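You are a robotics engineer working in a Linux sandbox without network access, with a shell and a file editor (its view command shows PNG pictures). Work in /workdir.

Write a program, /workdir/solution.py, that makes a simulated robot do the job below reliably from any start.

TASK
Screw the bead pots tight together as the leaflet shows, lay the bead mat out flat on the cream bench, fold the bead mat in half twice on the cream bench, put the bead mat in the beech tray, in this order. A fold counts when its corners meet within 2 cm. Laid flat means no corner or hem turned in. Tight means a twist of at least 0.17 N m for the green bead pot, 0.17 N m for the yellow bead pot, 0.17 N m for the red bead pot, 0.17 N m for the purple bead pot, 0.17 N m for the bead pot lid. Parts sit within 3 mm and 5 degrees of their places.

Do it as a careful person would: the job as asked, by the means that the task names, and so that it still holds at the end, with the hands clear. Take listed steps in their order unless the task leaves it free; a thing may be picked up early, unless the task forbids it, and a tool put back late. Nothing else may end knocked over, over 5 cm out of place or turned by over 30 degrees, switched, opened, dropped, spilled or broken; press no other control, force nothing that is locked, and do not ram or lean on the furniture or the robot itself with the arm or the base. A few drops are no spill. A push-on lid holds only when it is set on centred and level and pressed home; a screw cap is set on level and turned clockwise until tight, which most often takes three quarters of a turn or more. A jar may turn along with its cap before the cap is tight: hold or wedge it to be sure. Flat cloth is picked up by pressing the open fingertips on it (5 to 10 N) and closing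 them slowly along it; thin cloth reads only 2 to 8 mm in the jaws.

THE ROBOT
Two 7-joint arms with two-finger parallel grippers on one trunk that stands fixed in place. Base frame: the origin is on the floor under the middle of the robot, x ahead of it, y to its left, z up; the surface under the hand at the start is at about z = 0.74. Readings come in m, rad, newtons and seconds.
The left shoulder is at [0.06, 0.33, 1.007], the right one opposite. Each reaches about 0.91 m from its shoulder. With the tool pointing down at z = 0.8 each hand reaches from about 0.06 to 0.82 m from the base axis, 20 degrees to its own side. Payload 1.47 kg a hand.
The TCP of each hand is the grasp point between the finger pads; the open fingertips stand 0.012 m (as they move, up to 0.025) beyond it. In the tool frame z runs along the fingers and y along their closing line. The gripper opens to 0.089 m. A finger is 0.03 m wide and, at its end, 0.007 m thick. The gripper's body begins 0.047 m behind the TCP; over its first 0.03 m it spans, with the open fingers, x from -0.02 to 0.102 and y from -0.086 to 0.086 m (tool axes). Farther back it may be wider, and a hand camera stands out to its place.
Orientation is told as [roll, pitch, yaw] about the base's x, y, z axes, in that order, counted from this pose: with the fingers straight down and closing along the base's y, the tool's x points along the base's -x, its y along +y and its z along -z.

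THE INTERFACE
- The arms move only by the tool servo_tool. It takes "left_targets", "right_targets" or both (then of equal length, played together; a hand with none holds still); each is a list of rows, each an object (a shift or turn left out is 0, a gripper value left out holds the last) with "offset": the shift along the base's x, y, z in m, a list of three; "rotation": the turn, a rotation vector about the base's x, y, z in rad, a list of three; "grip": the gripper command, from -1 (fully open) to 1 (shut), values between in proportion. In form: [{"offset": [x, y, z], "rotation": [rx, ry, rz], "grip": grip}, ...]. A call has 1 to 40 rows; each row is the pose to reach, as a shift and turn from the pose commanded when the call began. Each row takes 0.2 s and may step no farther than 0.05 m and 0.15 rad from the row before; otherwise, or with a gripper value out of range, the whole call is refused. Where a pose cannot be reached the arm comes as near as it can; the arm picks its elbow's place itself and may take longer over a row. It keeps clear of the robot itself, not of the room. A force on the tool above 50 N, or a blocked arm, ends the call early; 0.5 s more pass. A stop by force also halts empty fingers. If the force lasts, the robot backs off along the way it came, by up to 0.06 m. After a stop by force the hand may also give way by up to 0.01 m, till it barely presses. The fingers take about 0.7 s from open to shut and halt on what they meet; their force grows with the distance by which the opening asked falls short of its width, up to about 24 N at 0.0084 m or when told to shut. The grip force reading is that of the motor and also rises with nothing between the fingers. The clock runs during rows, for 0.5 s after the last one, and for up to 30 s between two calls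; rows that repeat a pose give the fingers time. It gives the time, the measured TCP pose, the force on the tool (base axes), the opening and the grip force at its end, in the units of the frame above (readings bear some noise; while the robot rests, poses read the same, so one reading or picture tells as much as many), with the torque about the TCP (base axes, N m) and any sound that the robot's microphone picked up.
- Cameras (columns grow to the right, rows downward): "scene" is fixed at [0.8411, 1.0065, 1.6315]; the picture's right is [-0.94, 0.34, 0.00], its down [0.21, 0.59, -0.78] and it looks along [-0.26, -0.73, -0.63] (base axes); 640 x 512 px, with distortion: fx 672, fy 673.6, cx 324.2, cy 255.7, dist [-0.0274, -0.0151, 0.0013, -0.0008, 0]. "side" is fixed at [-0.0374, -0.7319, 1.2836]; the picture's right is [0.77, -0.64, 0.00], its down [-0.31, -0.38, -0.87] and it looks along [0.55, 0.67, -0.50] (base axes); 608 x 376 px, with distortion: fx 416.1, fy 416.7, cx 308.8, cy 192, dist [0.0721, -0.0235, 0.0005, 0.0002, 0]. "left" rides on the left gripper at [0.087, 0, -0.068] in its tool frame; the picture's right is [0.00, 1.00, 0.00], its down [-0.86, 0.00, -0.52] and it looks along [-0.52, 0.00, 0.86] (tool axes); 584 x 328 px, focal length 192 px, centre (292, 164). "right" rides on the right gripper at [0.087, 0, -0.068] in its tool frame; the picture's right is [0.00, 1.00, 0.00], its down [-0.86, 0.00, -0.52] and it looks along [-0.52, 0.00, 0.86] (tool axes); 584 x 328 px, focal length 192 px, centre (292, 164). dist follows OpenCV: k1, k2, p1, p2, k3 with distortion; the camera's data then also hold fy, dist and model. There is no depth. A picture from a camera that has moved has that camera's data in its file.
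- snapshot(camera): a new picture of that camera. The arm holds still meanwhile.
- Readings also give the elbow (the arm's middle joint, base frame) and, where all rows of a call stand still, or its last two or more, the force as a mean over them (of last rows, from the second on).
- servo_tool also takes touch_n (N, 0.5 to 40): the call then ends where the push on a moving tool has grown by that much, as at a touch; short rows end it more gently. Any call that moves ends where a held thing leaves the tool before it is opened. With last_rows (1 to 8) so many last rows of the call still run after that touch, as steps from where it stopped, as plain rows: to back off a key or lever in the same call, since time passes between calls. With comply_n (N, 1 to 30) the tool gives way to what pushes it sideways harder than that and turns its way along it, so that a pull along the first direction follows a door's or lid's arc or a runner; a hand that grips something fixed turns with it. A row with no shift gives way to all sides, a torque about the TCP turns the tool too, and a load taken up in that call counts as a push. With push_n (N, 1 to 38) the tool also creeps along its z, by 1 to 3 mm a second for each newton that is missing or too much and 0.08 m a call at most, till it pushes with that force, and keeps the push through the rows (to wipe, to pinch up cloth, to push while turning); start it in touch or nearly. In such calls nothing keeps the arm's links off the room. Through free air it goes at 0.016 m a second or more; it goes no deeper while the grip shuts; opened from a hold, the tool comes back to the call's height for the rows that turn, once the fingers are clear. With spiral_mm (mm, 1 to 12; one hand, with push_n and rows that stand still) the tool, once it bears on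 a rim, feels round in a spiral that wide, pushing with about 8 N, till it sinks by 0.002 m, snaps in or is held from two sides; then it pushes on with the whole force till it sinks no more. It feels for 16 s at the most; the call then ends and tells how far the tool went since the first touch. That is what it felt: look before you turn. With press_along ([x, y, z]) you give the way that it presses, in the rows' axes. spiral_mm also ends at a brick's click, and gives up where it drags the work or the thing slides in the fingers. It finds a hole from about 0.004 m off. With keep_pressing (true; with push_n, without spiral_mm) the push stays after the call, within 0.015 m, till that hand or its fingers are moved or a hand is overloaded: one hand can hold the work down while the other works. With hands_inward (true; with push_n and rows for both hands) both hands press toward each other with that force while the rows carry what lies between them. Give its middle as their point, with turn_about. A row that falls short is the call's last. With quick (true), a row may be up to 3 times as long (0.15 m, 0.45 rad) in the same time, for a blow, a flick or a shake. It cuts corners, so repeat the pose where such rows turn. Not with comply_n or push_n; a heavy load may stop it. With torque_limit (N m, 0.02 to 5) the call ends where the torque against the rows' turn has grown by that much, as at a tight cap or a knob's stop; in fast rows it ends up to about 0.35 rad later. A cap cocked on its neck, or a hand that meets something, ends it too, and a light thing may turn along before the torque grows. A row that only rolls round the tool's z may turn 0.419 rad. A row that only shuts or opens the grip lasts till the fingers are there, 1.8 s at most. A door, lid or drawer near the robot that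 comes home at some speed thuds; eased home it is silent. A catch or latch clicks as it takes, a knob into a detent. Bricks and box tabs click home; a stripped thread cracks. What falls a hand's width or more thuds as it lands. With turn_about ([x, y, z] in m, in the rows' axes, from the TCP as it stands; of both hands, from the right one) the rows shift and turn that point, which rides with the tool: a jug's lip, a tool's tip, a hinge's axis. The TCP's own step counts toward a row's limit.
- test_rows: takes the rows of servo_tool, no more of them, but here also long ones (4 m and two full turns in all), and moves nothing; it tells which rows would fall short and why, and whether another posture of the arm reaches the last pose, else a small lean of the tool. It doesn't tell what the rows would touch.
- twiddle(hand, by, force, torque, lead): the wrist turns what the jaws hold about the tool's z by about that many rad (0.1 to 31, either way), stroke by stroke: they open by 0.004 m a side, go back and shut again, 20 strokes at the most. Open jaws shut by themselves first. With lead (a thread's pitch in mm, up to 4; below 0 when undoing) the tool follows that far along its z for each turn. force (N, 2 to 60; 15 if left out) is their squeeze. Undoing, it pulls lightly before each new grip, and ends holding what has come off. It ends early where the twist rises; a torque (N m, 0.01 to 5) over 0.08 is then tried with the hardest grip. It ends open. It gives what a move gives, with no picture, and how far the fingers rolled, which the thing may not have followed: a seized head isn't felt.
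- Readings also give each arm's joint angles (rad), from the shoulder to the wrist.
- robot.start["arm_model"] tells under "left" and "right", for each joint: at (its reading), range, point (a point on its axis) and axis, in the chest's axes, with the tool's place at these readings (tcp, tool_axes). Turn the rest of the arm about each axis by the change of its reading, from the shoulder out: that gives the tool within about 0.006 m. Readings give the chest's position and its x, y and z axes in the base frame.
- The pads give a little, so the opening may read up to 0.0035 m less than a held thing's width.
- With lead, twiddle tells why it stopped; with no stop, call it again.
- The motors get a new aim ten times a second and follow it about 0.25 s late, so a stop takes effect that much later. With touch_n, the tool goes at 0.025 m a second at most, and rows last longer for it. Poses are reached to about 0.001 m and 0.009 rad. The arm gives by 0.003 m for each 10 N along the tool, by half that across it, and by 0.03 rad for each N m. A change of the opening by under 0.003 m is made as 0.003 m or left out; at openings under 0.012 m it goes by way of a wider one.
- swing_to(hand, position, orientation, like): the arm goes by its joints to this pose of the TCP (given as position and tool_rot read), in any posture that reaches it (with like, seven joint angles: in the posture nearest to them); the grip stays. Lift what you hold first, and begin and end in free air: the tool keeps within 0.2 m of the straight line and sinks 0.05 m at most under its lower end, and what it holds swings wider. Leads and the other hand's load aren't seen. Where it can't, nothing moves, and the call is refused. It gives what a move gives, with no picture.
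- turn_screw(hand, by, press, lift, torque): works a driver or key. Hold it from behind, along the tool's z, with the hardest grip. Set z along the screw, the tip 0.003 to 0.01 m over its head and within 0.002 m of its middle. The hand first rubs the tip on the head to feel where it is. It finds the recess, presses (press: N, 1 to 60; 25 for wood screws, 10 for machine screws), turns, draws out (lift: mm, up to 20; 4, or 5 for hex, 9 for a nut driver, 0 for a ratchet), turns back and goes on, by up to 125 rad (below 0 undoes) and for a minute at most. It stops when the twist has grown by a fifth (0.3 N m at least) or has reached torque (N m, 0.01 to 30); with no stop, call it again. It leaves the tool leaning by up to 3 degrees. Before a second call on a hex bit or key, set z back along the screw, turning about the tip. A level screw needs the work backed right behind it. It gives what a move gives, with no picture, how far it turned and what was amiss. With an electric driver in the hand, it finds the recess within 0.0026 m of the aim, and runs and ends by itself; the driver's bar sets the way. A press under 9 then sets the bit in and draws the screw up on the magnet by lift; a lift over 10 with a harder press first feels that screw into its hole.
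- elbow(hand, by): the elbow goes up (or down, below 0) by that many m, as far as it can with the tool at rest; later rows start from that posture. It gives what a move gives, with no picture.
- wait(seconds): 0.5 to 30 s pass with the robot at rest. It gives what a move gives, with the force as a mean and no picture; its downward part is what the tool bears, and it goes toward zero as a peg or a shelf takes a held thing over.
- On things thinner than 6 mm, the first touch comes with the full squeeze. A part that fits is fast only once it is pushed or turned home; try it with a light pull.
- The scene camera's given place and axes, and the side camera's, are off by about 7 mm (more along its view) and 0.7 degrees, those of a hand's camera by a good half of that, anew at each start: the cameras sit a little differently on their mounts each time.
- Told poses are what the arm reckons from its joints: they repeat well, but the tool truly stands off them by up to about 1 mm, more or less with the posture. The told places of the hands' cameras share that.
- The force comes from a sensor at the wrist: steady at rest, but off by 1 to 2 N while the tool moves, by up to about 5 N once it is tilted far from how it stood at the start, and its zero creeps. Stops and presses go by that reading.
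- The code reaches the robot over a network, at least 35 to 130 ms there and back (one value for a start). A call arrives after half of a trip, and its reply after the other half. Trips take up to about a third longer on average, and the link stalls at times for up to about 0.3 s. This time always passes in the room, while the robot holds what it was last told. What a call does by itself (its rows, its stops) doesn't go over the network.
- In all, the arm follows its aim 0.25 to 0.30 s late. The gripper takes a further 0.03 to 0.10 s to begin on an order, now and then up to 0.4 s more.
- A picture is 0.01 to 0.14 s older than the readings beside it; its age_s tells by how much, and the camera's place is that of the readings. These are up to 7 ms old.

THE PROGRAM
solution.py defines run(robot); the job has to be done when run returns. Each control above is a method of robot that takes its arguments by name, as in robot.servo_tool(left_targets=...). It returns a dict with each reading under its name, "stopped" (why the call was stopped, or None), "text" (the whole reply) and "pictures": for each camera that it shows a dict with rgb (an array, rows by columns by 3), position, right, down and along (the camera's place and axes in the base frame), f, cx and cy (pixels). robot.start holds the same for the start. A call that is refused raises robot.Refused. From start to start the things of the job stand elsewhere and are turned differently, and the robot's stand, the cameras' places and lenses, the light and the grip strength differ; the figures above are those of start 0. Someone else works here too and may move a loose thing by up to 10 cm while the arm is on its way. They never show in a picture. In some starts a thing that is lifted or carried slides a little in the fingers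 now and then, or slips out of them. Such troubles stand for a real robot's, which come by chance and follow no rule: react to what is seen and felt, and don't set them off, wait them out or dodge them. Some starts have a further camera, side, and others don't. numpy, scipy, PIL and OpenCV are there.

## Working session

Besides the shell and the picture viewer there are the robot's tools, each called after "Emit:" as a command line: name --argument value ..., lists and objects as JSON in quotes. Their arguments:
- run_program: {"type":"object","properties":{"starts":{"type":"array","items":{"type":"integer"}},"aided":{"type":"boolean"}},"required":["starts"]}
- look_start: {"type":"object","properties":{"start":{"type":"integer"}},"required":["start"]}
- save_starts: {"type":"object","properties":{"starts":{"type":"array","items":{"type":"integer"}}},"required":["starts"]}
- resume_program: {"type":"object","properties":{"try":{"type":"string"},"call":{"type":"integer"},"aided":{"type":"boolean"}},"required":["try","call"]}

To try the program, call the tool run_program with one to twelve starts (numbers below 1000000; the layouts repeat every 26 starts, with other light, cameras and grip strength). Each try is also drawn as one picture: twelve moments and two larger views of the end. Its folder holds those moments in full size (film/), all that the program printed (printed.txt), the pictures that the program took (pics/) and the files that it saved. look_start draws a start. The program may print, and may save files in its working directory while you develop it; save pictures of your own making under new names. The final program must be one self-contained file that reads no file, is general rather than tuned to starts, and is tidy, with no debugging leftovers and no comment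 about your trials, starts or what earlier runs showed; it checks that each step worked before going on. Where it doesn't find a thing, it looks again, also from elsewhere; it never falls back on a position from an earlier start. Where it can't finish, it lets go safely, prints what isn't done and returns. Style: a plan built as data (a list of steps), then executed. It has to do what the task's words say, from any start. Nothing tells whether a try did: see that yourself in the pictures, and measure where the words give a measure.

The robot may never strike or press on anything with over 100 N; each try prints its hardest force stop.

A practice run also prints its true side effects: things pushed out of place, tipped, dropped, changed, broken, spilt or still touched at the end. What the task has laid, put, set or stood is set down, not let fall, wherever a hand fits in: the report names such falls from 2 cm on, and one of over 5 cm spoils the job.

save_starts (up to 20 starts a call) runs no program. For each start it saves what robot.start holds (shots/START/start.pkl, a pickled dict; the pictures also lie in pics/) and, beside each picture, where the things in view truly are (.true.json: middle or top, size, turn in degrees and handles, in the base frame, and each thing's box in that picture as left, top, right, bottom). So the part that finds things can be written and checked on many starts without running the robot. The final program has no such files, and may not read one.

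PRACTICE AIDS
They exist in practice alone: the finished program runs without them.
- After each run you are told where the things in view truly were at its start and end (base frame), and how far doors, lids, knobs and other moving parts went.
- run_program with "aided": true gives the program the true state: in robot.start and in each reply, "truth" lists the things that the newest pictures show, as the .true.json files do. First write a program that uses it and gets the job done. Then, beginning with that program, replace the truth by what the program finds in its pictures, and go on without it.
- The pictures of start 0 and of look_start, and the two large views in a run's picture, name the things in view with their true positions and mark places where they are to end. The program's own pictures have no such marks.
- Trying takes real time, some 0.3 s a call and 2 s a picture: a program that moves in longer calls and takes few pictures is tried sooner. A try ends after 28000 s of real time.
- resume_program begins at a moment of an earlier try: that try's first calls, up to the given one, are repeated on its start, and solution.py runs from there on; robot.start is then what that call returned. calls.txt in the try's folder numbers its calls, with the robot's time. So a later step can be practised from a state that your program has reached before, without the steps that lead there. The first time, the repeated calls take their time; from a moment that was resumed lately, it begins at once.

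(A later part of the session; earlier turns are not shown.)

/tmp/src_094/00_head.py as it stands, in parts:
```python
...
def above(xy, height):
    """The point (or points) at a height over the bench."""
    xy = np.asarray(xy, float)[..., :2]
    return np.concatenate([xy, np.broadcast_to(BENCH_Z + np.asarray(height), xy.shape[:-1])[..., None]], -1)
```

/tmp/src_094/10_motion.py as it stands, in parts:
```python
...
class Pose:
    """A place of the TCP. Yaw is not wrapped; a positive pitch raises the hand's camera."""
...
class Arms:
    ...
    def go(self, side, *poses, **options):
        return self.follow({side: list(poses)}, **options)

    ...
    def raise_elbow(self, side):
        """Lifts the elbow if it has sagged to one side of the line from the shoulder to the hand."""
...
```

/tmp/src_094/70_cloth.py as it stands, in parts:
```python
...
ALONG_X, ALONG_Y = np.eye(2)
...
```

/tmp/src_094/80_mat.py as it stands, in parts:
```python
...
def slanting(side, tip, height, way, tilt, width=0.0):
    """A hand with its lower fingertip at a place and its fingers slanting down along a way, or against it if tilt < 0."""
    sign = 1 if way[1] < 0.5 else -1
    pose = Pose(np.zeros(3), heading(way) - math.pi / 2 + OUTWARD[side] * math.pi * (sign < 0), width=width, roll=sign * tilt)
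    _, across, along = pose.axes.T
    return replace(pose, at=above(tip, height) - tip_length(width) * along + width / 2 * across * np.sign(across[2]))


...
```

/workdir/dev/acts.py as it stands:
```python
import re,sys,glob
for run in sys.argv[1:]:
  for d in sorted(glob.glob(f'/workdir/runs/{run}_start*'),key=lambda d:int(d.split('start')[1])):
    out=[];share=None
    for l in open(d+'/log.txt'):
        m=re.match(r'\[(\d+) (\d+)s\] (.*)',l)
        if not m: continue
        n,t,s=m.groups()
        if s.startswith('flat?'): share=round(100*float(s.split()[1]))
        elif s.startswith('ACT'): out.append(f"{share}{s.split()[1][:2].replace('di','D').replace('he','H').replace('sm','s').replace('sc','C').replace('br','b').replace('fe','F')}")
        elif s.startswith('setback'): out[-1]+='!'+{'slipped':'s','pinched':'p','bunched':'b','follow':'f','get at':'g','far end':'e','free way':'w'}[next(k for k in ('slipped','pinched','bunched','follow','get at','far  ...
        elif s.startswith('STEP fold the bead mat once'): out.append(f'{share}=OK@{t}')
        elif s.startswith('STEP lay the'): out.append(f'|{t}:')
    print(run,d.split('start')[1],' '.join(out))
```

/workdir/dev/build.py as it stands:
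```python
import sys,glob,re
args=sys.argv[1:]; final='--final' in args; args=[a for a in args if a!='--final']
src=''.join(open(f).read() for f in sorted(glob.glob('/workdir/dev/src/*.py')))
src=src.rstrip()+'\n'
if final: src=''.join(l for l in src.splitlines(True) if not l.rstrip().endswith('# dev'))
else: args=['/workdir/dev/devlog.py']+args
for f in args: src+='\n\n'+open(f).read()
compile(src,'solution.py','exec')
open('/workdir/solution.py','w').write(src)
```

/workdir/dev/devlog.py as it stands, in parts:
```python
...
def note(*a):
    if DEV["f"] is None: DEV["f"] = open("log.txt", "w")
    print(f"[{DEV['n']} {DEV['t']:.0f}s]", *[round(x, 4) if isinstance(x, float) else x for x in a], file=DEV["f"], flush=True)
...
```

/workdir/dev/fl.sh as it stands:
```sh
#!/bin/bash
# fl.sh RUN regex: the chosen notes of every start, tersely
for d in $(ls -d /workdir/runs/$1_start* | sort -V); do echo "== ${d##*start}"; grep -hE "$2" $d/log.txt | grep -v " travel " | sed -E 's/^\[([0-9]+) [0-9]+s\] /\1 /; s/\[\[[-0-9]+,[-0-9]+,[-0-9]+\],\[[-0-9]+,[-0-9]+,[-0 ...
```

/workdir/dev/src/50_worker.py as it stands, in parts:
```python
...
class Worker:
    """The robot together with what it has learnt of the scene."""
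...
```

```bash
cd /workdir/dev; ./fl.sh 094 'lopsided|drawn|folded\?|ironed|SETBACK|slid|in tray|end depth|scooped|laid \[|hung Q' 105 | grep -v "mat area"; python3 acts.py 094 | cut -c1-200
```

```text
== 66
428 lopsided [-2. 0.] [2,-1] [2. 2.]
431 drawn L[-6,-3,11]R[-7,0,0] rim b23/14 t23/14
437 folded? [ 1.6 10.5] -1 0.514 5 L[-5,-2,10]R[-6,0,0] GAP 11
440 end depth 0.0152 rim b21/14 t21/14
449 scooped right 0.0016 0.0121 [-0.4 0.1 -0.7] L[-5,-2,10]R[2,-5,2] rim b19/22 t24/24
462 ironed Q[[-6,-2,6],[-5,-3,12],[2,-157,5]]
467 folded? [41. 14.9] 0 0.29 11.1 Q[[-6,-2,6],[-5,-3,12],[2,-157,5]] GAP 157
467 SETBACK the corners of the fold do not meet
== 67
385 lopsided [2. 2.] [-1,4] [2. 2.]
388 drawn L[-4,8,5]R[-13,15,13] rim b37/10 t28/23
407 folded? [-8.2 6.3] -24 0.48 17.9 L[-2,8,5]R[-9,13,15] GAP 22
410 end depth 0.0078 rim b30/14 t21/29
420 scooped right 0.0013 0.0029 [0.3 1.4 3.9] L[-2,8,5]R[-9,9,7] rim b18/27 t13/34
433 ironed Q[[-2,8,2],[5,8,6],[13,9,11]]
454 folded? [8.2 5.6] -25 0.236 11.3 Q[[-2,8,2],[5,8,6],[13,9,11]] GAP 19
454 SETBACK the corners of the fold do not meet
== 68
== 69
427 lopsided [2. 4.] [0,-2] [2. 2.]
430 drawn L[-8,-9,1]R[-7,-1,2] rim b21/31 t23/33
435 folded? [16.3 15.8] -9 0.534 8.9 L[-8,-8,1]R[-6,0,2] GAP 11
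438 end depth 0.0064 rim b19/35 t20/37
446 scooped right 0.0019 0.0029 [-1.3 0. 5.2] L[-8,-8,1]R[-5,-1,2] rim b22/32 t23/34
459 ironed Q[[-5,-8,1],[14,27,2],[14,22,3]]
464 folded? [11.2 13.4] -3 0.273 14.7 Q[[-5,-8,1],[14,27,2],[14,22,3]] GAP 40
464 SETBACK the corners of the fold do not meet
592 lopsided [-6. 8.] [5,-7] [2. 2.]
595 drawn L[-4,-1,0]R[-4,-2,4] rim b22/28 t25/32
600 folded? [13.4 12.8] -3 0.529 9.4 L[-4,-2,0]R[-4,-2,4] GAP 6
603 end depth 0.0075 rim b18/31 t21/35
611 scooped right 0.0016 0.0029 [-1. -0.9 2.1] L[-4,-2,0]R[-4,-3,2] rim b21/30 t24/32
== 70
== 71
400 lopsided [5. 8.] [2,3] [2. 2.]
403 drawn L[-2,4,2]R[-14,8,17] rim b39/11 t34/28
409 folded? [4. 7.] 0 0.509 9.9 L[-1,4,2]R[-11,6,21] GAP 24
412 end depth 0.0141 rim b32/11 t29/32
423 scooped right 0.0013 0.0029 [0.1 1.4 5. ] L[-1,4,2]R[-6,4,6] rim b25/33 t23/39
436 ironed Q[[-1,4,1],[6,8,3],[13,8,7]]
441 folded? [2. 6.4] -4 0.259 5.1 Q[[-1,4,1],[6,8,3],[13,8,7]] GAP 17
449 slid Q[[-2,5,4],[-8,9,16],[-11,8,28]] top 29
457 end depth 0.0157 0.28 None [ 0.2573 -0.0419] [[ 0.266 0.026 -0.031]
466 scooped right 0 0.0104 [-3.3 -1.8 8.7] Q[[-24,0,-6],[-39,-6,2],[-47,-15,7]] rim -251/-17 -260/-11 -23
468 hung Q[[4,-24,2],[15,-34,13],[25,-37,19]] top 184
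471 laid [ 0.4 -0.1 -0.1] Q[[-26,-1,-7],[-40,-6,0],[-45,-14,4]]
477 in tray -0.0035
477 folded? [0.2 2. ] -34 0.226 24.3 Q[[-27,5,0],[-56,-2,0],[-57,-4,15]] GAP 59
477 SETBACK the corners of the fold do not meet
== 72
355 lopsided [6. 6.] [-4,7] [2. 2.]
358 drawn L[-7,7,7]R[-7,1,10] rim b33/6 t33/16
363 folded? [14.6 14.3] 0 0.535 10.9 L[-3,7,8]R[-6,2,8] GAP 11
366 end depth 0.0135 rim b32/13 t31/21
374 scooped right 0.0014 0.0028 [0.5 0.6 0.7] L[-3,7,8]R[-3,-2,10] rim b16/25 t18/35
375 SETBACK the bead mat slipped from the fingers
476 lopsided [1. 4.] [1,-3] [2. 2.]
479 drawn L[1,3,14]R[-9,11,2] rim b36/17 t27/19
484 folded? [21.9 13.3] 0 0.541 7.1 L[2,2,15]R[-10,10,0] GAP 15
487 end depth 0.0122 rim b33/23 t25/23
495 scooped right 0.0015 0.0032 [0.7 1.6 5. ] L[2,3,14]R[-7,3,-2] rim b22/32 t20/30
508 ironed Q[[1,4,8],[6,8,8],[11,11,7]]
513 folded? [3.1 7.5] -1 0.264 6.1 Q[[1,4,8],[6,8,8],[11,11,7]] GAP 17
520 slid Q[[-14,5,16],[-8,10,18],[-4,11,22]] top 17
528 end depth 0.0259 0.285 None [ 0.2521 -0.1028] [[ 0.261 -0.043 -0.021]
535 scooped right 0 0.0623 [-0.2 0.8 -0.1] Q[[-14,5,16],[-8,10,18],[-4,11,22]] rim -289/-5 -288/-21 -298/
537 SETBACK the edge of the bead mat could not be taken
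543 folded? [1.7 5.5] -5 0.256 5.4 Q[[-14,5,16],[-8,10,18],[-4,11,22]] GAP 25
550 slid Q[[-20,4,9],[-20,10,17],[-18,11,24]] top 15
558 end depth 0.0247 0.285 None [ 0.2533 -0.105 ] [[ 0.271 -0.039 -0.03 ]
565 scooped right 0 0.0623 [ 0. 0.3 -0.3] Q[[-21,5,9],[-20,10,17],[-18,11,24]] rim -292/-21 -294/-30 -299
567 SETBACK the edge of the bead mat could not be taken
== 73
469 lopsided [ 3. -5.] [2,2] [2. 2.]
472 drawn L[-3,1,8]R[-10,9,5] rim b33/23 t23/28
477 folded? [22.4 10. ] -1 0.541 7.4 L[-3,1,7]R[-10,9,3] GAP 14
480 end depth 0.0173 rim b29/28 t19/31
488 scooped right 0.001 0.0029 [-0.4 1.8 3.7] L[-3,1,7]R[-11,7,-4] rim b24/41 t16/37
501 ironed Q[[-3,2,2],[-12,13,0],[-6,16,1]]
505 folded? [13.9 9.5] 0 0.279 8.3 Q[[-3,2,2],[-12,13,0],[-6,16,1]] GAP 18
505 SETBACK the corners of the fold do not meet
== 74
454 lopsided [1. 4.] [-4,-1] [2. 2.]
457 drawn L[-7,-2,7]R[-6,11,2] rim b26/30 t15/32
464 folded? [0.2 9.2] -1 0.506 5.4 L[-7,-2,7]R[-6,11,0] GAP 13
467 end depth 0.0123 rim b25/34 t14/34
477 scooped right 0.0016 0.0029 [0.1 1.9 6.1] L[-7,-2,7]R[-2,10,1] rim b21/34 t11/35
491 ironed Q[[-7,-1,6],[-7,-9,6],[-8,-4,7]]
496 folded? [-0.2 5.3] -1 0.257 3.9 Q[[-7,-1,6],[-7,-9,6],[-8,-4,7]] GAP 13
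503 slid Q[[-9,-2,4],[-9,-9,3],[-10,-5,4]] top 16
512 end depth 0.028 0.235 None [ 0.1998 -0.0278] [[ 0.208 0.049 -0.009]
526 SETBACK a hand cannot get at the edge of the bead mat
532 folded? [1.1 7.2] -7 0.246 8.3 Q[[-9,-2,4],[-9,-9,3],[-10,-5,4]] GAP 13
539 slid Q[[-9,-2,5],[-10,-9,3],[-11,-5,4]] top 16
547 end depth 0.0261 0.235 None [ 0.2019 -0.0258] [[ 0.209 0.049 -0.008]
560 SETBACK a hand cannot get at the edge of the bead mat
== 75
385 lopsided [0. 1.] [-3,-2] [2. 2.]
388 drawn L[-9,0,9]R[-4,1,0] rim b26/24 t24/24
394 folded? [-0.9 10.5] -3 0.496 10.3 L[-3,4,9]R[-4,1,0] GAP 10
397 end depth 0.0155 rim b20/24 t18/24
406 scooped right 0.0017 0.0027 [-0.3 -0.3 5.4] L[-3,4,9]R[-5,0,-1] rim b15/37 t13/36
420 ironed Q[[-3,5,1],[0,0,6],[0,-5,8]]
425 folded? [2.5 5. ] -3 0.256 4 Q[[-3,5,1],[0,0,6],[0,-5,8]] GAP 13
432 slid Q[[-4,5,3],[-4,-1,9],[-3,-6,10]] top 23
440 end depth 0.0255 0.39 None [ 0.3575 -0.055 ] [[ 0.359 0.015 -0.008]
447 scooped right 0 0.006 [-8.3 -1. 3.6] Q[[-3,7,10],[1,1,16],[0,-4,18]] rim -358/11 -351/1 -347/19 -351/
449 hung Q[[-9,12,8],[-4,20,15],[3,20,20]] top 190
452 laid [-0.2 -0.2 -0.1] Q[[1,12,17],[6,8,24],[5,2,31]]
471 in tray -0.0368
471 folded? [-13.1 14.8] 1 0.237 9.5 Q[[-3,9,1],[-1,4,7],[-1,-2,7]] GAP 12
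471 SETBACK the corners of the fold do not meet
== 76
524 lopsided [5. 2.] [0,-1] [2. 2.]
527 drawn L[-6,-1,4]R[-6,2,-1] rim b27/25 t25/24
533 folded? [ 2. 11.] -5 0.507 6.5 L[-5,-1,4]R[-7,2,0] GAP 7
536 end depth 0.0125 rim b24/26 t22/26
547 scooped right 0.0012 0.0028 [ 0.8 -0.5 5.7] L[-5,-1,4]R[-6,-1,1] rim b18/35 t19/36
560 ironed Q[[-4,-2,4],[6,10,4],[10,7,5]]
565 folded? [0.8 7.9] -3 0.263 9.1 Q[[-4,-2,4],[6,10,4],[10,7,5]] GAP 17
573 slid Q[[-8,-1,4],[-8,9,21],[-4,7,23]] top 15
581 end depth 0.0187 0.28 None [0.2543 0.006 ] [[ 0.258 0.072 -0.026]
590 scooped right 0 0.0087 [ 1.5 -1.4 5.3] Q[[-6,0,2],[-13,1,15],[-20,-1,35]] rim -319/-27 -319/-29 -319/
592 hung Q[[-6,-4,5],[34,31,178],[0,51,211]] top 188
595 laid [ 0.7 -1.9 -0.4] Q[[2,62,7],[34,190,-8],[24,187,12]]
602 in tray 0.0063
602 folded? [23.1 45.2] -4 0.312 25.9 Q[[2,62,7],[15,191,-21],[15,189,-19]] GAP 193
602 SETBACK the corners of the fold do not meet
== 77
414 lopsided [4. 5.] [-1,-5] [2. 2.]
417 drawn L[-6,-5,3]R[-7,0,0] rim b23/20 t24/20
423 folded? [ 2.6 11.5] 3 0.512 6.9 L[-5,-4,3]R[-6,0,0] GAP 7
426 end depth 0.0076 rim b19/26 t20/26
437 scooped right 0.0012 0.0028 [ 0.6 -0.3 5.8] L[-5,-4,3]R[-7,0,4] rim b23/26 t24/30
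450 ironed Q[[-4,-4,3],[-4,-2,6],[-2,-6,7]]
455 folded? [3.3 5.6] 1 0.262 3.2 Q[[-4,-4,3],[-4,-2,6],[-2,-6,7]] GAP 9
463 slid Q[[-7,-4,3],[-8,-2,5],[-6,-6,8]] top 16
471 end depth 0.0256 0.285 None [ 0.2524 -0.073 ] [[ 0.257 0.005 -0.008]
479 scooped right 0 0.062 [ 0.3 -0.7 -0.2] Q[[-7,-4,3],[-8,-2,5],[-6,-6,8]] rim -293/-5 -298/-8 -291/0 -2
481 SETBACK the edge of the bead mat could not be taken
487 folded? [2.1 3.2] -3 0.249 6.3 Q[[-7,-4,3],[-8,-2,5],[-6,-6,8]] GAP 12
495 slid Q[[-5,-4,0],[-7,-2,2],[-6,-6,5]] top 17
503 end depth 0.0277 0.285 None [ 0.2503 -0.0788] [[ 0.254 0.005 -0.017]
511 scooped right 0 0.062 [ 0. -0.8 0. ] Q[[-5,-4,0],[-7,-2,2],[-6,-6,5]] rim -293/-17 -297/-17 -291/-12 
513 SETBACK the edge of the bead mat could not be taken
094 66 |382: 27D 55H 98s 98s 98C 75H 99=OK@661 |768: 29D 53H 87C 96s 101=OK@982
094 67 |381: 25D 58H 98s 99=OK@558 |710: 23D!b 25D 32H 38D
094 68 |370: 23D 54H 61H 41D 40D 42H 39D 56H 72H
094 69 |367: 28D 42H 87C 69H 96s 99=OK@605 |712: 27D 31H 94C 98s 99=OK@917
094 70 |518: 29D 56H 42D 64H 65D 46H 46D
094 71 |432: 31D 59H 98=OK@583 |758: 23F 16D!b 28D!p 29D
094 72 |333: 24D 52H 90s 99=OK@505 |580: 30D 58H 98s 101=OK@732 |919: 24D
094 73 |409: 25D 30H 32D 52H 91C 99=OK@754 |862: 28D 24H 62H
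094 74 |399: 30D 58H 94C 72H 96s 99=OK@652 |876: 25D 59H
094 75 |340: 31D 55H 79H 98s 100=OK@556 |737: 22F 25D 56H 92s 93C
094 76 |384: 23D 56H 84H 95s 97C 82H 84H 88C 67H 96s 99=OK@807 |991: 32F
094 77 |386: 26D 51H 94C 77H 98s 101=OK@640 |861: 23D!b 20D!b 19D
```

```bash
cd /workdir/dev; for s in 72:528:537 77:471:481 74:512:526 66:440:449; do IFS=: read a b c <<< $s; echo == $a; awk -v b=$b -v c=$c '{k=substr($1,2)+0; if (k>=b && k<=c) print}' ../runs/094_start$a/log.txt | grep -vE "closeup|scooped|SETB" | cut -c1-230; done; sed -n '/^class Arms/,$p' src/10_motion.py
```

```text
== 72
[528 852s] mat area 0.254 True open 0.27 top 17 d01,23,03,12,02,13 [7, 25, 22, 6, 13, 22] [[247,-39,-5],[252,-34,-3],[256,-32,1],[261,-43,-21]]
[528 852s] end depth 0.0259 0.285 None [ 0.2521 -0.1028] [[ 0.261 -0.043 -0.021]
[528 852s] travel left [([0.3, 0.405, 0.97], 0.9)]
[529 857s]    travel end [-0.0908  0.239   1.247 ] [-0.496 -0.81   0.159  2.683  0.12   1.267 -2.665]
[529 857s] travel right [([0.245, -0.103, 0.866], -1.6)]
[530 862s]    travel end [ 0.0151 -0.434   1.282 ] [ 1.21  -0.565  0.099  3.002 -1.059  0.798  0.541]
[534 866s]   ! servo_tool None ["right hand out of reach, approached as far as the arm can: row 1 (row 1: the arm would meet the robot's body; short by 0.007 m and 0.0 rad)"]
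[537 870s] STEP put the bead mat in the tray
[537 870s] travel right [([0.42, -0.25, 0.99], 0.0)]
== 77
[471 783s] mat area 0.25 True open 0.27 top 16 d01,23,03,12,02,13 [12, 3, 9, 5, 10, 5] [[257,5,-8],[251,-1,0],[249,3,-3],[250,1,-5]]
[471 783s] end depth 0.0256 0.285 None [ 0.2524 -0.073 ] [[ 0.257  0.005 -0.008]
[471 783s] travel left [([0.3, 0.455, 0.97], 0.9)]
[472 787s]    travel end [-0.1271  0.4622  1.1971] [-2.679  1.005  2.428  2.602 -0.592  1.436 -2.121]
[472 787s]    elbow left [-0.1271  0.4622  1.1971] [-2.679  1.005  2.428  2.602 -0.592  1.436 -2.121]
[473 788s]   ! elbow None ['left hand out of reach, approached as far as the arm can: row 1']
[473 788s]    elbow left [-0.122   0.396   1.2329] [-2.934  0.855  2.592  2.62  -0.419  1.321 -2.306]
[473 788s] travel right [([0.245, -0.073, 0.866], -1.6)]
[474 794s]    travel end [ 0.0729 -0.4051  1.2951] [-1.564  0.429  2.908  2.885 -1.189  0.927  0.674]
[478 798s]   ! servo_tool None ["right hand out of reach, approached as far as the arm can: row 1 (row 1: the arm would meet the robot's body; short by 0.006 m and 0.0 rad)"]
[481 802s] STEP put the bead mat in the tray
[481 802s] travel right [([0.42, -0.215, 0.99], 0.0)]
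== 74
[512 797s] mat area 0.246 True open 0.27 top 16 d01,23,03,12,02,13 [12, 7, 10, 4, 13, 3] [[208,49,-9],[198,44,-5],[199,40,-6],[199,47,-5]]
[512 797s] end depth 0.028 0.235 None [ 0.1998 -0.0278] [[ 0.208  0.049 -0.009]
[512 797s] travel left [([0.3, 0.46, 0.97], 0.9)]
[513 800s]    travel end [-0.0479  0.2179  1.2609] [-0.737 -0.723  0.195  2.632  0.143  1.229 -2.885]
[513 800s] travel right [([0.198, -0.028, 0.863], -1.6)]
[514 804s]    travel end [-0.0421 -0.3599  1.2851] [ 0.651 -0.466  0.81   2.805 -0.436  0.623  0.197]
[516 807s]   ! servo_tool None ["right hand out of reach, approached as far as the arm can: row 1 (row 1: the arm would meet the robot's body; short by 0.004 m and 0.0 rad)"]
[517 808s] travel right [([0.202, -0.028, 0.86], -1.6)]
[518 809s]    travel end [ 0.215 -0.394  1.253] [-0.668  0.668  2.086  2.704 -1.189  1.197  0.656]
[518 809s]    elbow right [ 0.215 -0.394  1.253] [-0.668  0.668  2.086  2.704 -1.189  1.197  0.656]
[519 810s]    elbow right [ 0.1469 -0.389   1.2863] [-0.963  0.461  2.34   2.724 -1.031  0.983  0.557]
[521 813s]   ! servo_tool None ["right hand out of reach, approached as far as the arm can: row 2 (row 2: the arm would meet the robot's body; short by 0.006 m and 0.0 rad)"]
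[522 814s] travel right [([0.206, -0.028, 0.857], -1.6)]
[523 815s]    travel end [ 0.1582 -0.397   1.28  ] [-0.951  0.501  2.243  2.707 -0.969  0.942  0.435]
[525 818s]   ! servo_tool None ["right hand out of reach, approached as far as the arm can: row 4 (row 4: the arm would meet the robot's body; short by 0.007 m and 0.0 rad)"]
[526 820s] STEP put the bead mat in the tray
[526 820s] travel right [([0.42, -0.17, 0.99], 0.0)]
== 66
[440 714s] end depth 0.0152 rim b21/14 t21/14
[440 714s] travel left [([0.3, 0.51, 0.97], 0.9)]
[441 718s]    travel end [-0.023  0.236  1.277] [-0.791 -0.611  0.127  2.573  0.075  1.173 -2.958]
[441 718s] travel right [([0.462, -0.293, 0.865], -3.1)]
[442 724s]    travel end [ 0.1689 -0.38    1.28  ] [-0.492  0.237  0.145  2.255  0.881  1.293 -0.937]
[445 729s] floor 0.0016 0.8
class Arms:
    """The robot's controls in terms of absolute poses."""

    def __init__(self, robot):
        self.robot = robot
        self.now = robot.start

    def call(self, control, **arguments):
        """Runs a control; returns why it ended early, if it did."""
        self.now = getattr(self.robot, control)(**arguments)
        return self.now["stopped"] or ("out of reach" if "out of reach" in self.now["text"] else None)

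    def read(self, side, name):
        return np.array(self.now[f"{side}_{name}"], float)

    def at(self, side):
        return self.read(side, "position")

    def opening(self, side):
        return float(self.read(side, "opening"))

    def axes(self, side):
        return Rotation.from_euler("xyz", self.read(side, "tool_rot")).as_matrix() @ TOOL_DOWN

    def pose(self, side):
        roll, pitch, yaw = self.read(side, "tool_rot")
        rough = OUTWARD[side] * (self.read(side, "joint angles")[6] + math.pi)
        return Pose(self.at(side), rough + wrap(yaw - rough), pitch, None, roll)

    def sampled(self, paths, step):
        """The paths of one or both hands, cut into rows of equal count."""
        last = {side: self.pose(side) for side in paths}
        rows = {side: [] for side in paths}
        for leg in zip(*paths.values()):
            goals = dict(zip(paths, leg))
            count = max(last[side].steps_to(goal, step, 0.135) for side, goal in goals.items())
            for side, goal in goals.items():
                rows[side] += last[side].blend(goal, count)
            last = goals
        return rows

    def follow(self, paths, step=0.04, settle=0, **options):
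        """Moves through lists of poses, {side: [pose, ...]}; returns why it stopped early, if so."""
        rows = {side: poses + poses[-1:] * settle for side, poses in self.sampled(paths, step).items()}
        origin = {side: (self.at(side), self.axes(side)) for side in rows}
        while any(rows.values()):
            count = min(self.rows_in_call(poses, origin[side][1]) for side, poses in rows.items())
            targets = {f"{side}_targets": [self.row(pose, *origin[side]) for pose in poses[:count]]
                       for side, poses in rows.items()}
            stopped = self.call("servo_tool", **targets, **options)
            origin = {side: (poses[count - 1].at, poses[count - 1].axes) for side, poses in rows.items()}
            rows = {side: poses[count:] for side, poses in rows.items()}
            if stopped:
                return stopped
        return None

    @staticmethod
    def rows_in_call(poses, axes):
        turns = [Rotation.from_matrix(pose.axes @ axes.T).magnitude() for pose in poses[:40]]
        return next((i for i, turn in enumerate(turns) if turn > 2.95), len(turns))

    @staticmethod
    def row(pose, at, axes):
        row = {"offset": (pose.at - at).tolist(),
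               "rotation": Rotation.from_matrix(pose.axes @ axes.T).as_rotvec().tolist()}
        if pose.width is not None:
            row["grip"] = grip_value(pose.width)
        return row

    def persist(self, paths, step, settle=0, upright=True):
        """Follows paths; where an arm falls short it goes on with its fingers leaning farther, and at last unturned."""
        for margin in (REACH_MARGIN, 0.035, 0.06, 0.08):
            leader = next(iter(paths))
            stations = [self.at(leader), *(pose.at for pose in paths[leader])]
            stopped = self.follow({side: [leaned(side, pose, margin) if upright else pose for pose in poses]
                                   for side, poses in paths.items()}, step, settle)
            if stopped != "out of reach":
                return stopped
            if all(dist(self.at(side), poses[-1].at) < 0.012 for side, poses in paths.items()):
                return None
            leg = np.argmin([dist(a, self.at(leader)) + dist(self.at(leader), b) - dist(a, b)
                             for a, b in zip(stations, stations[1:])])
            paths = {side: [replace(pose, yaw=self.pose(side).yaw) if margin > REACH_MARGIN else pose
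                            for pose in poses[leg:]] for side, poses in paths.items()}
        return stopped

    def go(self, side, *poses, **options):
        return self.follow({side: list(poses)}, **options)

    def go_exactly(self, side, pose, step=0.02):
        stopped = self.go(side, pose, step=step, settle=1)
        if not stopped and dist(self.at(side), pose.at) > 0.0005:
            stopped = self.go(side, pose, settle=1)
        return stopped

    def rows(self, side, rows, **options):
        return self.call("servo_tool", **{f"{side}_targets": rows}, **options)

    def grip(self, side, width):
        self.rows(side, [{"grip": grip_value(width)}])
        return self.opening(side)

    def roll(self, angles, step=0.4, settle=0, **options):
        """Turns upright tools on the spot, {side: angle}, anticlockwise from above if positive."""
        count = max(1, math.ceil(max(map(abs, angles.values())) / step))
        shares = np.minimum(np.arange(1, count + settle + 1) / count, 1)
        return self.call("servo_tool", **{f"{side}_targets": [{"rotation": [0, 0, angle * share]} for share in shares]
                                          for side, angle in angles.items()}, **options)

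    def weigh(self, side):
        """The downward pull on a hand at rest."""
        self.rows(side, [{}] * 4)
        return -float(self.read(side, "ft_force")[2])

    def jammed(self, side):
        """Whether one of the joints that swing the elbow round is at its end."""
        return np.abs(self.read(side, "joint angles")[[0, 2]]).max() > 2.95

    def awkward(self, side):
        """Whether the arm stands mirrored or with its elbow locked straight."""
        joints = self.read(side, "joint angles")
        return joints[3] < 0.25 or abs(wrap(joints[0] - USUAL_POSTURE[side][0])) > 1.9 or self.jammed(side)

    def raise_elbow(self, side):
        """Lifts the elbow if it has sagged to one side of the line from the shoulder to the hand."""
        ahead = toward(bearing(side, self.at(side) - 0.247 * self.axes(side)[:, 2]))
        elbow = self.read(side, "elbow") - SHOULDER[side]
        if abs(ahead[0] * elbow[1] - ahead[1] * elbow[0]) > 0.14:
            note("   elbow", side, self.read(side, "elbow"), self.read(side, "joint angles"))  # dev
            self.call("elbow", hand=side, by=max(0.28 - elbow[2], 0.02))
            note("   elbow", side, self.read(side, "elbow"), self.read(side, "joint angles"))  # dev

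    def resettle(self, side, at):
        self.call("swing_to", hand=side, position=list(at), orientation=[0.0, 0.0, 0.0], like=USUAL_POSTURE[side])

    def ease(self, side):
        """Takes a push back, so that the arm no longer springs."""
        for _ in range(3):
            if self.read(side, "ft_force")[2] > 2.5:
                self.rows(side, [{}] * 3, push_n=1)
```

```bash
cd /workdir/dev; sed -n '1,/^class Arms/p' src/10_motion.py; sed -n '/^def find_bench/,/^def /p' src/*.py; sed -n '/^def survey/,$p' src/50_worker.py; grep -n "def " src/20_view.py; sed -n '/^def mat_share/,/^def /p;/^def fused/,/^def /p' src/*.py
```

```text
# ---------------------------------------------------------------- moving the arms

TOOL_DOWN = np.diag([-1.0, 1.0, -1.0])
REACH_MARGIN = 0.012
USUAL_POSTURE = {"left": [1.3, -0.45, -0.9, 2.2, -0.4, 1.2, -2.55], "right": [1.2, -0.25, -0.7, 2.2, -0.2, 1.2, -2.55]}


@dataclass(frozen=True)
class Pose:
    """A place of the TCP. Yaw is not wrapped; a positive pitch raises the hand's camera."""
    at: np.ndarray
    yaw: float
    pitch: float = 0.0
    width: float = None
    roll: float = 0.0

    @property
    def angles(self):
        return np.array([self.roll, self.pitch, self.yaw])

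    @property
    def axes(self):
        return Rotation.from_euler("xyz", self.angles).as_matrix() @ TOOL_DOWN

    @property
    def height(self):
        return float(self.at[2] - BENCH_Z)

    def raised(self, by, **changes):
        return replace(self, at=self.at + (0.0, 0.0, by), **changes)

    def over(self, xy, height=None, **changes):
        return replace(self, at=above(xy, self.height if height is None else height), **changes)

    def steps_to(self, goal, step, turn):
        roll, _, yaw = goal.angles - self.angles
        steepest = max(abs(math.sin(pose.pitch)) for pose in (self, goal))
        angle = math.sqrt(dist(self.angles, goal.angles) ** 2 + 2 * abs(roll * yaw) * steepest)
        return max(1, math.ceil(dist(self.at, goal.at) / step), math.ceil(angle / turn))

    def blend(self, goal, count):
        """Evenly spaced poses on the way to the goal, which is the last of them."""
        shares = np.arange(1, count + 1)[:, None] / count
        return [Pose(at, yaw, pitch, goal.width, roll) for at, (roll, pitch, yaw) in
                zip(self.at + shares * (goal.at - self.at), self.angles + shares * (goal.angles - self.angles))]


def tip_length(width):
    """How far the fingertips stand beyond the TCP at an opening."""
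    return math.sqrt(0.055 ** 2 - (0.0355 - (FULL_OPENING - width) / 2) ** 2) - 0.030


def grip_value(width):
    return float(np.clip(1 - 2 * width / FULL_OPENING, -1, 1))


def spare_reach(side, at, along=(0.0, 0.0, -1.0)):
    """How much the arm could still stretch with the TCP at a point (or points) and the fingers along a line."""
    along = np.asarray(along)
    out = at - 0.247 * along - SHOULDER[side]
    across = out - (out * along).sum(-1, keepdims=True) * along
    across /= np.maximum(np.linalg.norm(across, axis=-1, keepdims=True), 1e-6)
    return 0.645 - np.linalg.norm(out - 0.076 * across, axis=-1)


def reaches(side, *poses, margin=REACH_MARGIN):
    return all(spare_reach(side, pose.at, pose.axes[:, 2]) > margin for pose in poses)


def leaned(side, pose, margin=REACH_MARGIN):
    """An upright pose, with the fingers leaning away from the shoulder as far as the reach demands."""
    ahead = toward(bearing(side, pose.at) - pose.yaw)
    for lean in np.sin(np.arange(0.0, 1.1, 0.05)):
        roll = math.asin(lean * ahead[1])
        leaning = replace(pose, roll=roll, pitch=-math.asin(lean * ahead[0] / math.cos(roll)))
        if reaches(side, leaning, margin=margin):
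            break
    return leaning


def bearing(side, xy):
    return heading(np.asarray(xy)[:2] - SHOULDER[side][:2])


def yaw_range(side, xy):
    """The yaws that the wrist takes with ease over a place, lowest first."""
    ahead = bearing(side, xy)
    ends = ahead + OUTWARD[side] * np.array([0.0, 5.5])
    return float(ends.min()), float(ends.max())


def yaws_like(side, xy, yaw, period=math.tau):
    low, high = yaw_range(side, xy)
    first = low + (yaw - low) % period
    return [float(y) for y in np.arange(first, high + 1e-9, period)]


class Arms:
def find_bench(views):
    grid = Grid((0.05, -1.25), (1.15, 1.35), 0.005)
    share, seen = fused(views, grid, View.bare_bench)
    bench, score = fit_box(grid, (2 * share - 1) * np.minimum(seen, 1), BENCH_SIZE, [0.0])
    return bench if score > 0.25 else None


def find_leaflet(views, bench):
def survey(worker):
    """Looks over the bench from several sides, finds the things and calibrates the hands' cameras."""
    arms = worker.arms
    views = [View(arms.robot.start["pictures"][side], worker.cameras[side]) for side in SIDES]
    middle = (arms.at("left")[1] + arms.at("right")[1]) / 2 - 0.04
    for side in SIDES:
        if arms.awkward(side):
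            arms.resettle(side, arms.at(side) + (-0.03, OUTWARD[side] * 0.08, 0.05))
    for shift in (0.0, 0.08, -0.08):
        arms.follow({side: [Pose(above((0.42, middle + shift + OUTWARD[side] * 0.3), 0.27), 0.0, 0.25, FULL_OPENING)]
                     for side in SIDES}, settle=1)
        views += [worker.look(side) for side in SIDES]
        arms.follow({side: [Pose(above((0.47, middle + shift - 0.04 + OUTWARD[side] * 0.2), 0.17), OUTWARD[side] * 0.8)]
                     for side in SIDES})
        for turn in (2.2, 1.7):
            arms.roll({side: OUTWARD[side] * turn for side in SIDES}, settle=1)
            views += [worker.look(side) for side in SIDES]
        arms.roll({side: OUTWARD[side] * -2.9 for side in SIDES})
        bench = find_bench(views)
        leaflet, tray = (find(views, bench) if bench else None for find in (find_leaflet, find_tray))
        if leaflet and tray:
            break
    else:
        raise Trouble("the bench, the leaflet or the tray is not to be seen")
    worker.scene = Scene(bench, leaflet, tray)
    find_parts(worker, views)
    for part in TOWER:
        if part not in worker.scene.places:
            worker.search(part)


def find_parts(worker, views):
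    """Notes where some views show the pots, the lid and the mat."""
    bench = worker.scene.bench
    for view in views:
        view.hide(leaflet_corners(worker.scene.leaflet))
    for part in TOWER:
        xy, sure = worker.recognise(views, part, Grid(bench.low, bench.high, 0.003))
        note("survey", part.name, xy, sure, off(part, xy))  # dev
        if sure > 0.45:
            worker.moved(part, xy)
            for view in views:
                if (exact := worker.outline_place(view, part, xy)) is not None:
                    worker.add_sighting(view, part, exact)
    worker.calibrate()
    worker.map_mat(views)


6:    def __init__(self, low, high, cell):
12:    def around(cls, xy, reach, cell):
15:    def place(self, index):
18:    def best(self, values):
22:    def value(self, values, xy):
26:    def ring_mean(self, values, inner, outer):
36:    def __init__(self, picture):
43:    def pixels(self, local, mount):
59:    def __init__(self, picture, camera):
70:    def take_out_bench(self):
81:    def not_fingers(self):
88:    def smooth_chroma(self, blur):
92:    def hide(self, corners):
99:    def pixels(self, points):
103:    def at_pixels(image, pixels, outside=0.0):
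109:    def sample(self, image, points, outside=0.0):
112:    def tint(self, hue, strength):
117:    def dots(self):
125:    def whiteness(self):
131:    def bare_bench(self):
138:def toward_hue(hue):
def fused(views, grid, image, height=0.0):
    """The mean over the views of image(view) on the grid, and how many views see each cell."""
    points = above(grid.points, height)
    seen = [view.sample(view.clear, points) for view in views]
    total = sum(view.sample(image(view), points) * weight for view, weight in zip(views, seen))
    return total / np.maximum(sum(seen), 1e-3), sum(seen)


def fit_box(grid, evidence, size, yaws, depth=np.inf):
def mat_share(view):
    return view.tint(MAT_HUE, 0.5)


def levels(stack, foot=0.0):
```

```bash
cd /workdir/dev; cat > x/scan.py <<'EOF'
def MAIN(robot):
    w = Worker(robot); a = w.arms
    a.go("left", Pose(above((0.3, 0.5), 0.23), 0.9))
    for flip in (0, 1):
        a.go("right", Pose(above((0.36, -0.15), 0.15), -math.pi / 2 - flip * math.pi, width=0.06), settle=1)
        a.raise_elbow("right")
        at, axes = a.at("right"), a.axes("right")
        for x, tilts in ((0.195, (0.3, 0.45, 0.6)), (0.245, (0.6, 0.75))):
            for tilt in tilts:
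                for phi in (0.0, 0.45):
                    out = ""
                    for y in (-0.3, -0.22, -0.15, -0.08, 0.0, 0.08, 0.16):
                        p = slanting("right", (x, y), -0.03, ALONG_X, tilt, 0.06)
                        A = p.axes @ (Rotation.from_rotvec([0, 0, math.pi * flip]).as_matrix())
                        n = p.axes[:, 1]
                        R = max((Rotation.from_rotvec(n * s * phi).as_matrix() for s in (1, -1)), key=lambda R: -(R @ A[:, 2])[1])
                        A = R @ A
                        rows = [{"offset": (p.at + (0, 0, h) - at).tolist(), "rotation": Rotation.from_matrix(A @ axes.T).as_rotvec().tolist()} for h in (0.11, 0.0)]
                        r = robot.test_rows(right_targets=rows)
                        t = r["text"]
                        if x == 0.195 and tilt == 0.45 and phi == 0 and y in (-0.3, 0.0) and not flip: note(t[:420])
                        import re
                        m = re.findall(r"short by ([\d.]+) m", t)
                        out += (" %3d" % (1000 * float(m[-1])) + ("b" if "body" in t else "j") if m else "   o ")
                    note("flip", flip, "x", x, "tilt %.2f phi %.2f" % (tilt, phi), out)
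EOF
python3 build.py x/scan.py
```

```text
(no output)
```

Emit:
run_program --starts '[74]' --aided true

```text
start 74: the program ran to its end; ended at 20 s after 146 calls; force stops 0; side effects: none; picture: runs/095_start74/film.png
truly, at the start (base frame, m): blue bead pot middle [0.556, -0.064, 0.756], turned 85.0 degrees; green bead pot middle [0.535, -0.203, 0.756], turned 103.0 degrees; yellow bead pot middle [0.604, 0.233, 0.756], turned -150.0 degrees; red bead pot middle [0.469, -0.09, 0.756], turned 167.0 degrees; purple bead pot middle [0.525, 0.021, 0.756], turned -99.0 degrees; bead pot lid middle [0.536, 0.145, 0.747], turned -20.0 degrees; bead mat middle [0.373, 0.22, 0.755], its own corners [[0.402, 0.361, 0.742], [0.403, 0.237, 0.742], [0.378, 0.174, 0.778], [0.469, 0.24, 0.741]], 31% lying open; cream bench top [0.537, -0.09, 0.74], turned -90.0 degrees; beech tray top [0.418, -0.386, 0.745], turned -90.0 degrees; bead pot leaflet middle [0.73, -0.076, 0.873], turned -90.0 degrees; beech tray middle [0.418, -0.386, 0.752], turned -90.0 degrees
truly, at the end (base frame, m): blue bead pot middle [0.556, -0.064, 0.756], turned 85.0 degrees; green bead pot middle [0.535, -0.203, 0.756], turned 103.0 degrees; yellow bead pot middle [0.604, 0.233, 0.756], turned -150.0 degrees; red bead pot middle [0.469, -0.09, 0.756], turned 167.0 degrees; purple bead pot middle [0.525, 0.021, 0.756], turned -99.0 degrees; bead pot lid middle [0.536, 0.145, 0.747], turned -20.0 degrees; bead mat middle [0.373, 0.22, 0.755], its own corners [[0.402, 0.361, 0.742], [0.403, 0.237, 0.742], [0.378, 0.174, 0.778], [0.469, 0.24, 0.741]], 31% lying open; cream bench top [0.537, -0.09, 0.74], turned -90.0 degrees; beech tray top [0.418, -0.386, 0.745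], turned -90.0 degrees; beech tray middle [0.418, -0.386, 0.752], turned -90.0 degrees; bead pot leaflet middle [0.73, -0.076, 0.873], turned -90.0 degrees
```

```bash
cd /workdir/dev; cat ../runs/095_start74/log.txt | cut -c1-430
```

```text
[9 6s] flip 0 x 0.195 tilt 0.30 phi 0.00   42j   6j   o    o    o    o    o 
[16 6s] flip 0 x 0.195 tilt 0.30 phi 0.45   59j   o    o    o    o    o   82j
[17 6s] right hand would fall short: row 1, 2 (row 1: joint 4 at its end (1 is at the shoulder); short by 0.069 m and 0.14 rad; no clear posture reaches the last pose from here; it does with the tool turned by [0.0, 0.524, 0.0] rad about the base axes)
[21 6s] every row is in reach
[23 6s] flip 0 x 0.195 tilt 0.45 phi 0.00   69j  29j   3b   o    o    3b   3b
[30 6s] flip 0 x 0.195 tilt 0.45 phi 0.45   87j   8b   8b   8b   8b  92j  20j
[37 6s] flip 0 x 0.195 tilt 0.60 phi 0.00   84j  49j  12b  12b  12b  12b  86j
[44 6s] flip 0 x 0.195 tilt 0.60 phi 0.45    9b  14b  14b  14b  14b  13j  47j
[51 6s] flip 0 x 0.245 tilt 0.60 phi 0.00   63j  28j   o    o    o    o    o 
[58 6s] flip 0 x 0.245 tilt 0.60 phi 0.45    9j   o    o    o    o    o   18j
[65 6s] flip 0 x 0.245 tilt 0.75 phi 0.00   81j  41j  12b  12b  12b  12b  81j
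[72 6s] flip 0 x 0.245 tilt 0.75 phi 0.45   29j  14b  15b  15b  14b  12j  44j
[81 16s] flip 1 x 0.195 tilt 0.30 phi 0.00   43j  15j  37b  27b   o    o    o 
[88 16s] flip 1 x 0.195 tilt 0.30 phi 0.45  110j  26b   o    o    5b   o   84j
[95 16s] flip 1 x 0.195 tilt 0.45 phi 0.00   70j  37j   5j  69b   4b   4b   9b
[102 16s] flip 1 x 0.195 tilt 0.45 phi 0.45   29j  72b   8b   8b   9b  96j  20j
[109 16s] flip 1 x 0.195 tilt 0.60 phi 0.00   84j  54j  25j 110b  12b  32b   9b
[116 16s] flip 1 x 0.195 tilt 0.60 phi 0.45   53j   9b  15b  15b  61b  22b  48b
[123 16s] flip 1 x 0.245 tilt 0.60 phi 0.00   58j  40j   5j  95b   o    8b  55b
[130 16s] flip 1 x 0.245 tilt 0.60 phi 0.45   27j 101b   o    o   46b  96b  16j
[137 16s] flip 1 x 0.245 tilt 0.75 phi 0.00   74j  51j  20j  16b  14b  66b  25b
[144 16s] flip 1 x 0.245 tilt 0.75 phi 0.45   48j  18b  15b  15b 108b  31b  57b
[146 16s] END B[556,-64,16]/0  top[0, 0]/0 open 0.31 top 46 d01,23,03,12,02,13 [124, 118, 138, 77, 192, 66] [[402,361,2],[403,237,2],[378,174,38],[469,240,1]] GAP 192 cpu 1.3999
```

```bash
cd /workdir/dev; for d in ../runs/093_start{52,58,60,63,64} ../runs/094_start{67,69,71,72,73,74,75,76,77}; do echo "== ${d##*start}"; grep -hE "end depth.* rim b|turned [-0-9.]+ Q|off Q|ironed" $d/log.txt | sed -E 's/^\[[0-9]+ [0-9]+s\] //; s/\]\]\[\[.*//' | tr '\n' ' ' | sed 's/end depth/\n d/g' | cut -c1-200; echo; done | grep -v '^$'; sed -n '/def bare_bench/,/^def /p' src/20_view.py
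```

```text
== 52
 d 0.0163 rim b20/14 t26/19 turned 0.4192 Q[[-4,-7,-1],[-4,-10,18],[6,-22,24]] off Q[[-4,-7,-1],[-5,0,2],[-1,-7,11]] top 16 ironed Q[[-5,-6,0],[-7,1,3],[-2,-7,12]] 
== 58
 d 0.0138 rim b30/28 t20/34 turned 0.3654 Q[[18,0,13],[9,-18,19],[-5,-19,33]] off Q[[18,2,9],[10,-10,4],[-5,-5,10]] top 30 ironed Q[[18,2,8],[9,-10,3],[-6,-4,6]] 
== 60
 d 0.0196 rim b29/17 t25/32 turned 0.85 Q[[-3,5,7],[2,1,11],[4,-16,36]] off Q[[-3,6,5],[-7,0,7],[-6,-4,18]] top 19 ironed Q[[-3,6,5],[-8,1,7],[-7,-4,18]] 
== 63
 d 0.0139 rim b24/23 t22/30 turned 0.7962 Q[[-4,-6,0],[-4,-19,22],[-1,-20,31]] off Q[[-4,-5,1],[-9,-12,4],[-12,-14,7]] top 23 ironed Q[[-4,-5,1],[-14,-10,2],[-16,-9,5]] 
== 64
 d 0.0183 rim b26/15 t22/26 turned 0.85 Q[[0,-1,1],[-5,-48,20],[-1,-42,26]] off Q[[0,-1,1],[-5,-8,13],[-6,-17,11]] top 19 
== 67
 d 0.0078 rim b30/14 t21/29 turned 0.3115 Q[[-2,8,3],[10,4,10],[13,-6,12]] off Q[[-2,8,2],[4,7,7],[12,7,12]] top 31 ironed Q[[-2,8,2],[5,8,6],[13,9,11]] 
== 69
 d 0.0064 rim b19/35 t20/37 turned 0.85 Q[[-6,-8,1],[8,-4,31],[12,-2,31]] off Q[[-5,-8,1],[14,27,3],[15,21,5]] top 20 ironed Q[[-5,-8,1],[14,27,2],[14,22,3]] 
 d 0.0075 rim b18/31 t21/35 turned 0.85 Q[[-4,-1,0],[6,5,16],[6,-8,24]] 
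== 71
 d 0.0141 rim b32/11 t29/32 turned 0.6346 Q[[-1,4,4],[9,1,19],[11,-9,30]] off Q[[0,3,1],[6,7,3],[13,6,10]] top 29 ironed Q[[-1,4,1],[6,8,3],[13,8,7]] 
== 72
 d 0.0135 rim b32/13 t31/21 
 d 0.0122 rim b33/23 t25/23 turned 0.85 Q[[2,2,13],[6,0,19],[12,0,25]] off Q[[1,4,9],[6,8,9],[13,10,9]] top 19 ironed Q[[1,4,8],[6,8,8],[11,11,7]] 
== 73
 d 0.0173 rim b29/28 t19/31 turned 0.85 Q[[-3,2,2],[-2,14,10],[0,10,32]] off Q[[-3,2,2],[-11,13,1],[-5,16,1]] top 19 ironed Q[[-3,2,2],[-12,13,0],[-6,16,1]] 
== 74
 d 0.0123 rim b25/34 t14/34 turned 0.85 Q[[-7,-2,7],[-7,-10,9],[-7,-11,22]] off Q[[-6,-1,7],[-6,-8,6],[-7,-4,7]] top 17 ironed Q[[-7,-1,6],[-7,-9,6],[-8,-4,7]] 
== 75
 d 0.0155 rim b20/24 t18/24 turned 0.6885 Q[[-3,5,4],[4,-13,25],[9,-12,30]] off Q[[-3,5,1],[0,0,7],[0,-5,8]] top 23 ironed Q[[-3,5,1],[0,0,6],[0,-5,8]] 
== 76
 d 0.0125 rim b24/26 t22/26 turned 0.5808 Q[[-4,-3,4],[7,0,24],[11,-2,27]] off Q[[-4,-2,4],[6,10,4],[10,6,6]] top 21 ironed Q[[-4,-2,4],[6,10,4],[10,7,5]] 
== 77
 d 0.0076 rim b19/26 t20/26 turned 0.85 Q[[-5,-4,1],[-4,-4,8],[-1,-12,16]] off Q[[-5,-4,3],[-4,-2,6],[-3,-6,6]] top 16 ironed Q[[-4,-4,3],[-4,-2,6],[-2,-6,7]] 
    def bare_bench(self):
        chroma = self.smooth_chroma(1.0)
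        lines = np.abs(cv2.GaussianBlur(self.light, (0, 0), 0.8) - cv2.GaussianBlur(self.light, (0, 0), 2.0))
        return ((np.abs(chroma) < 0.14) & ((chroma * toward_hue(LID.hue)).real < 0.075)
                & (cv2.GaussianBlur(lines, (0, 0), 1.5) < 0.03)).astype(np.float32)


def toward_hue(hue):
```

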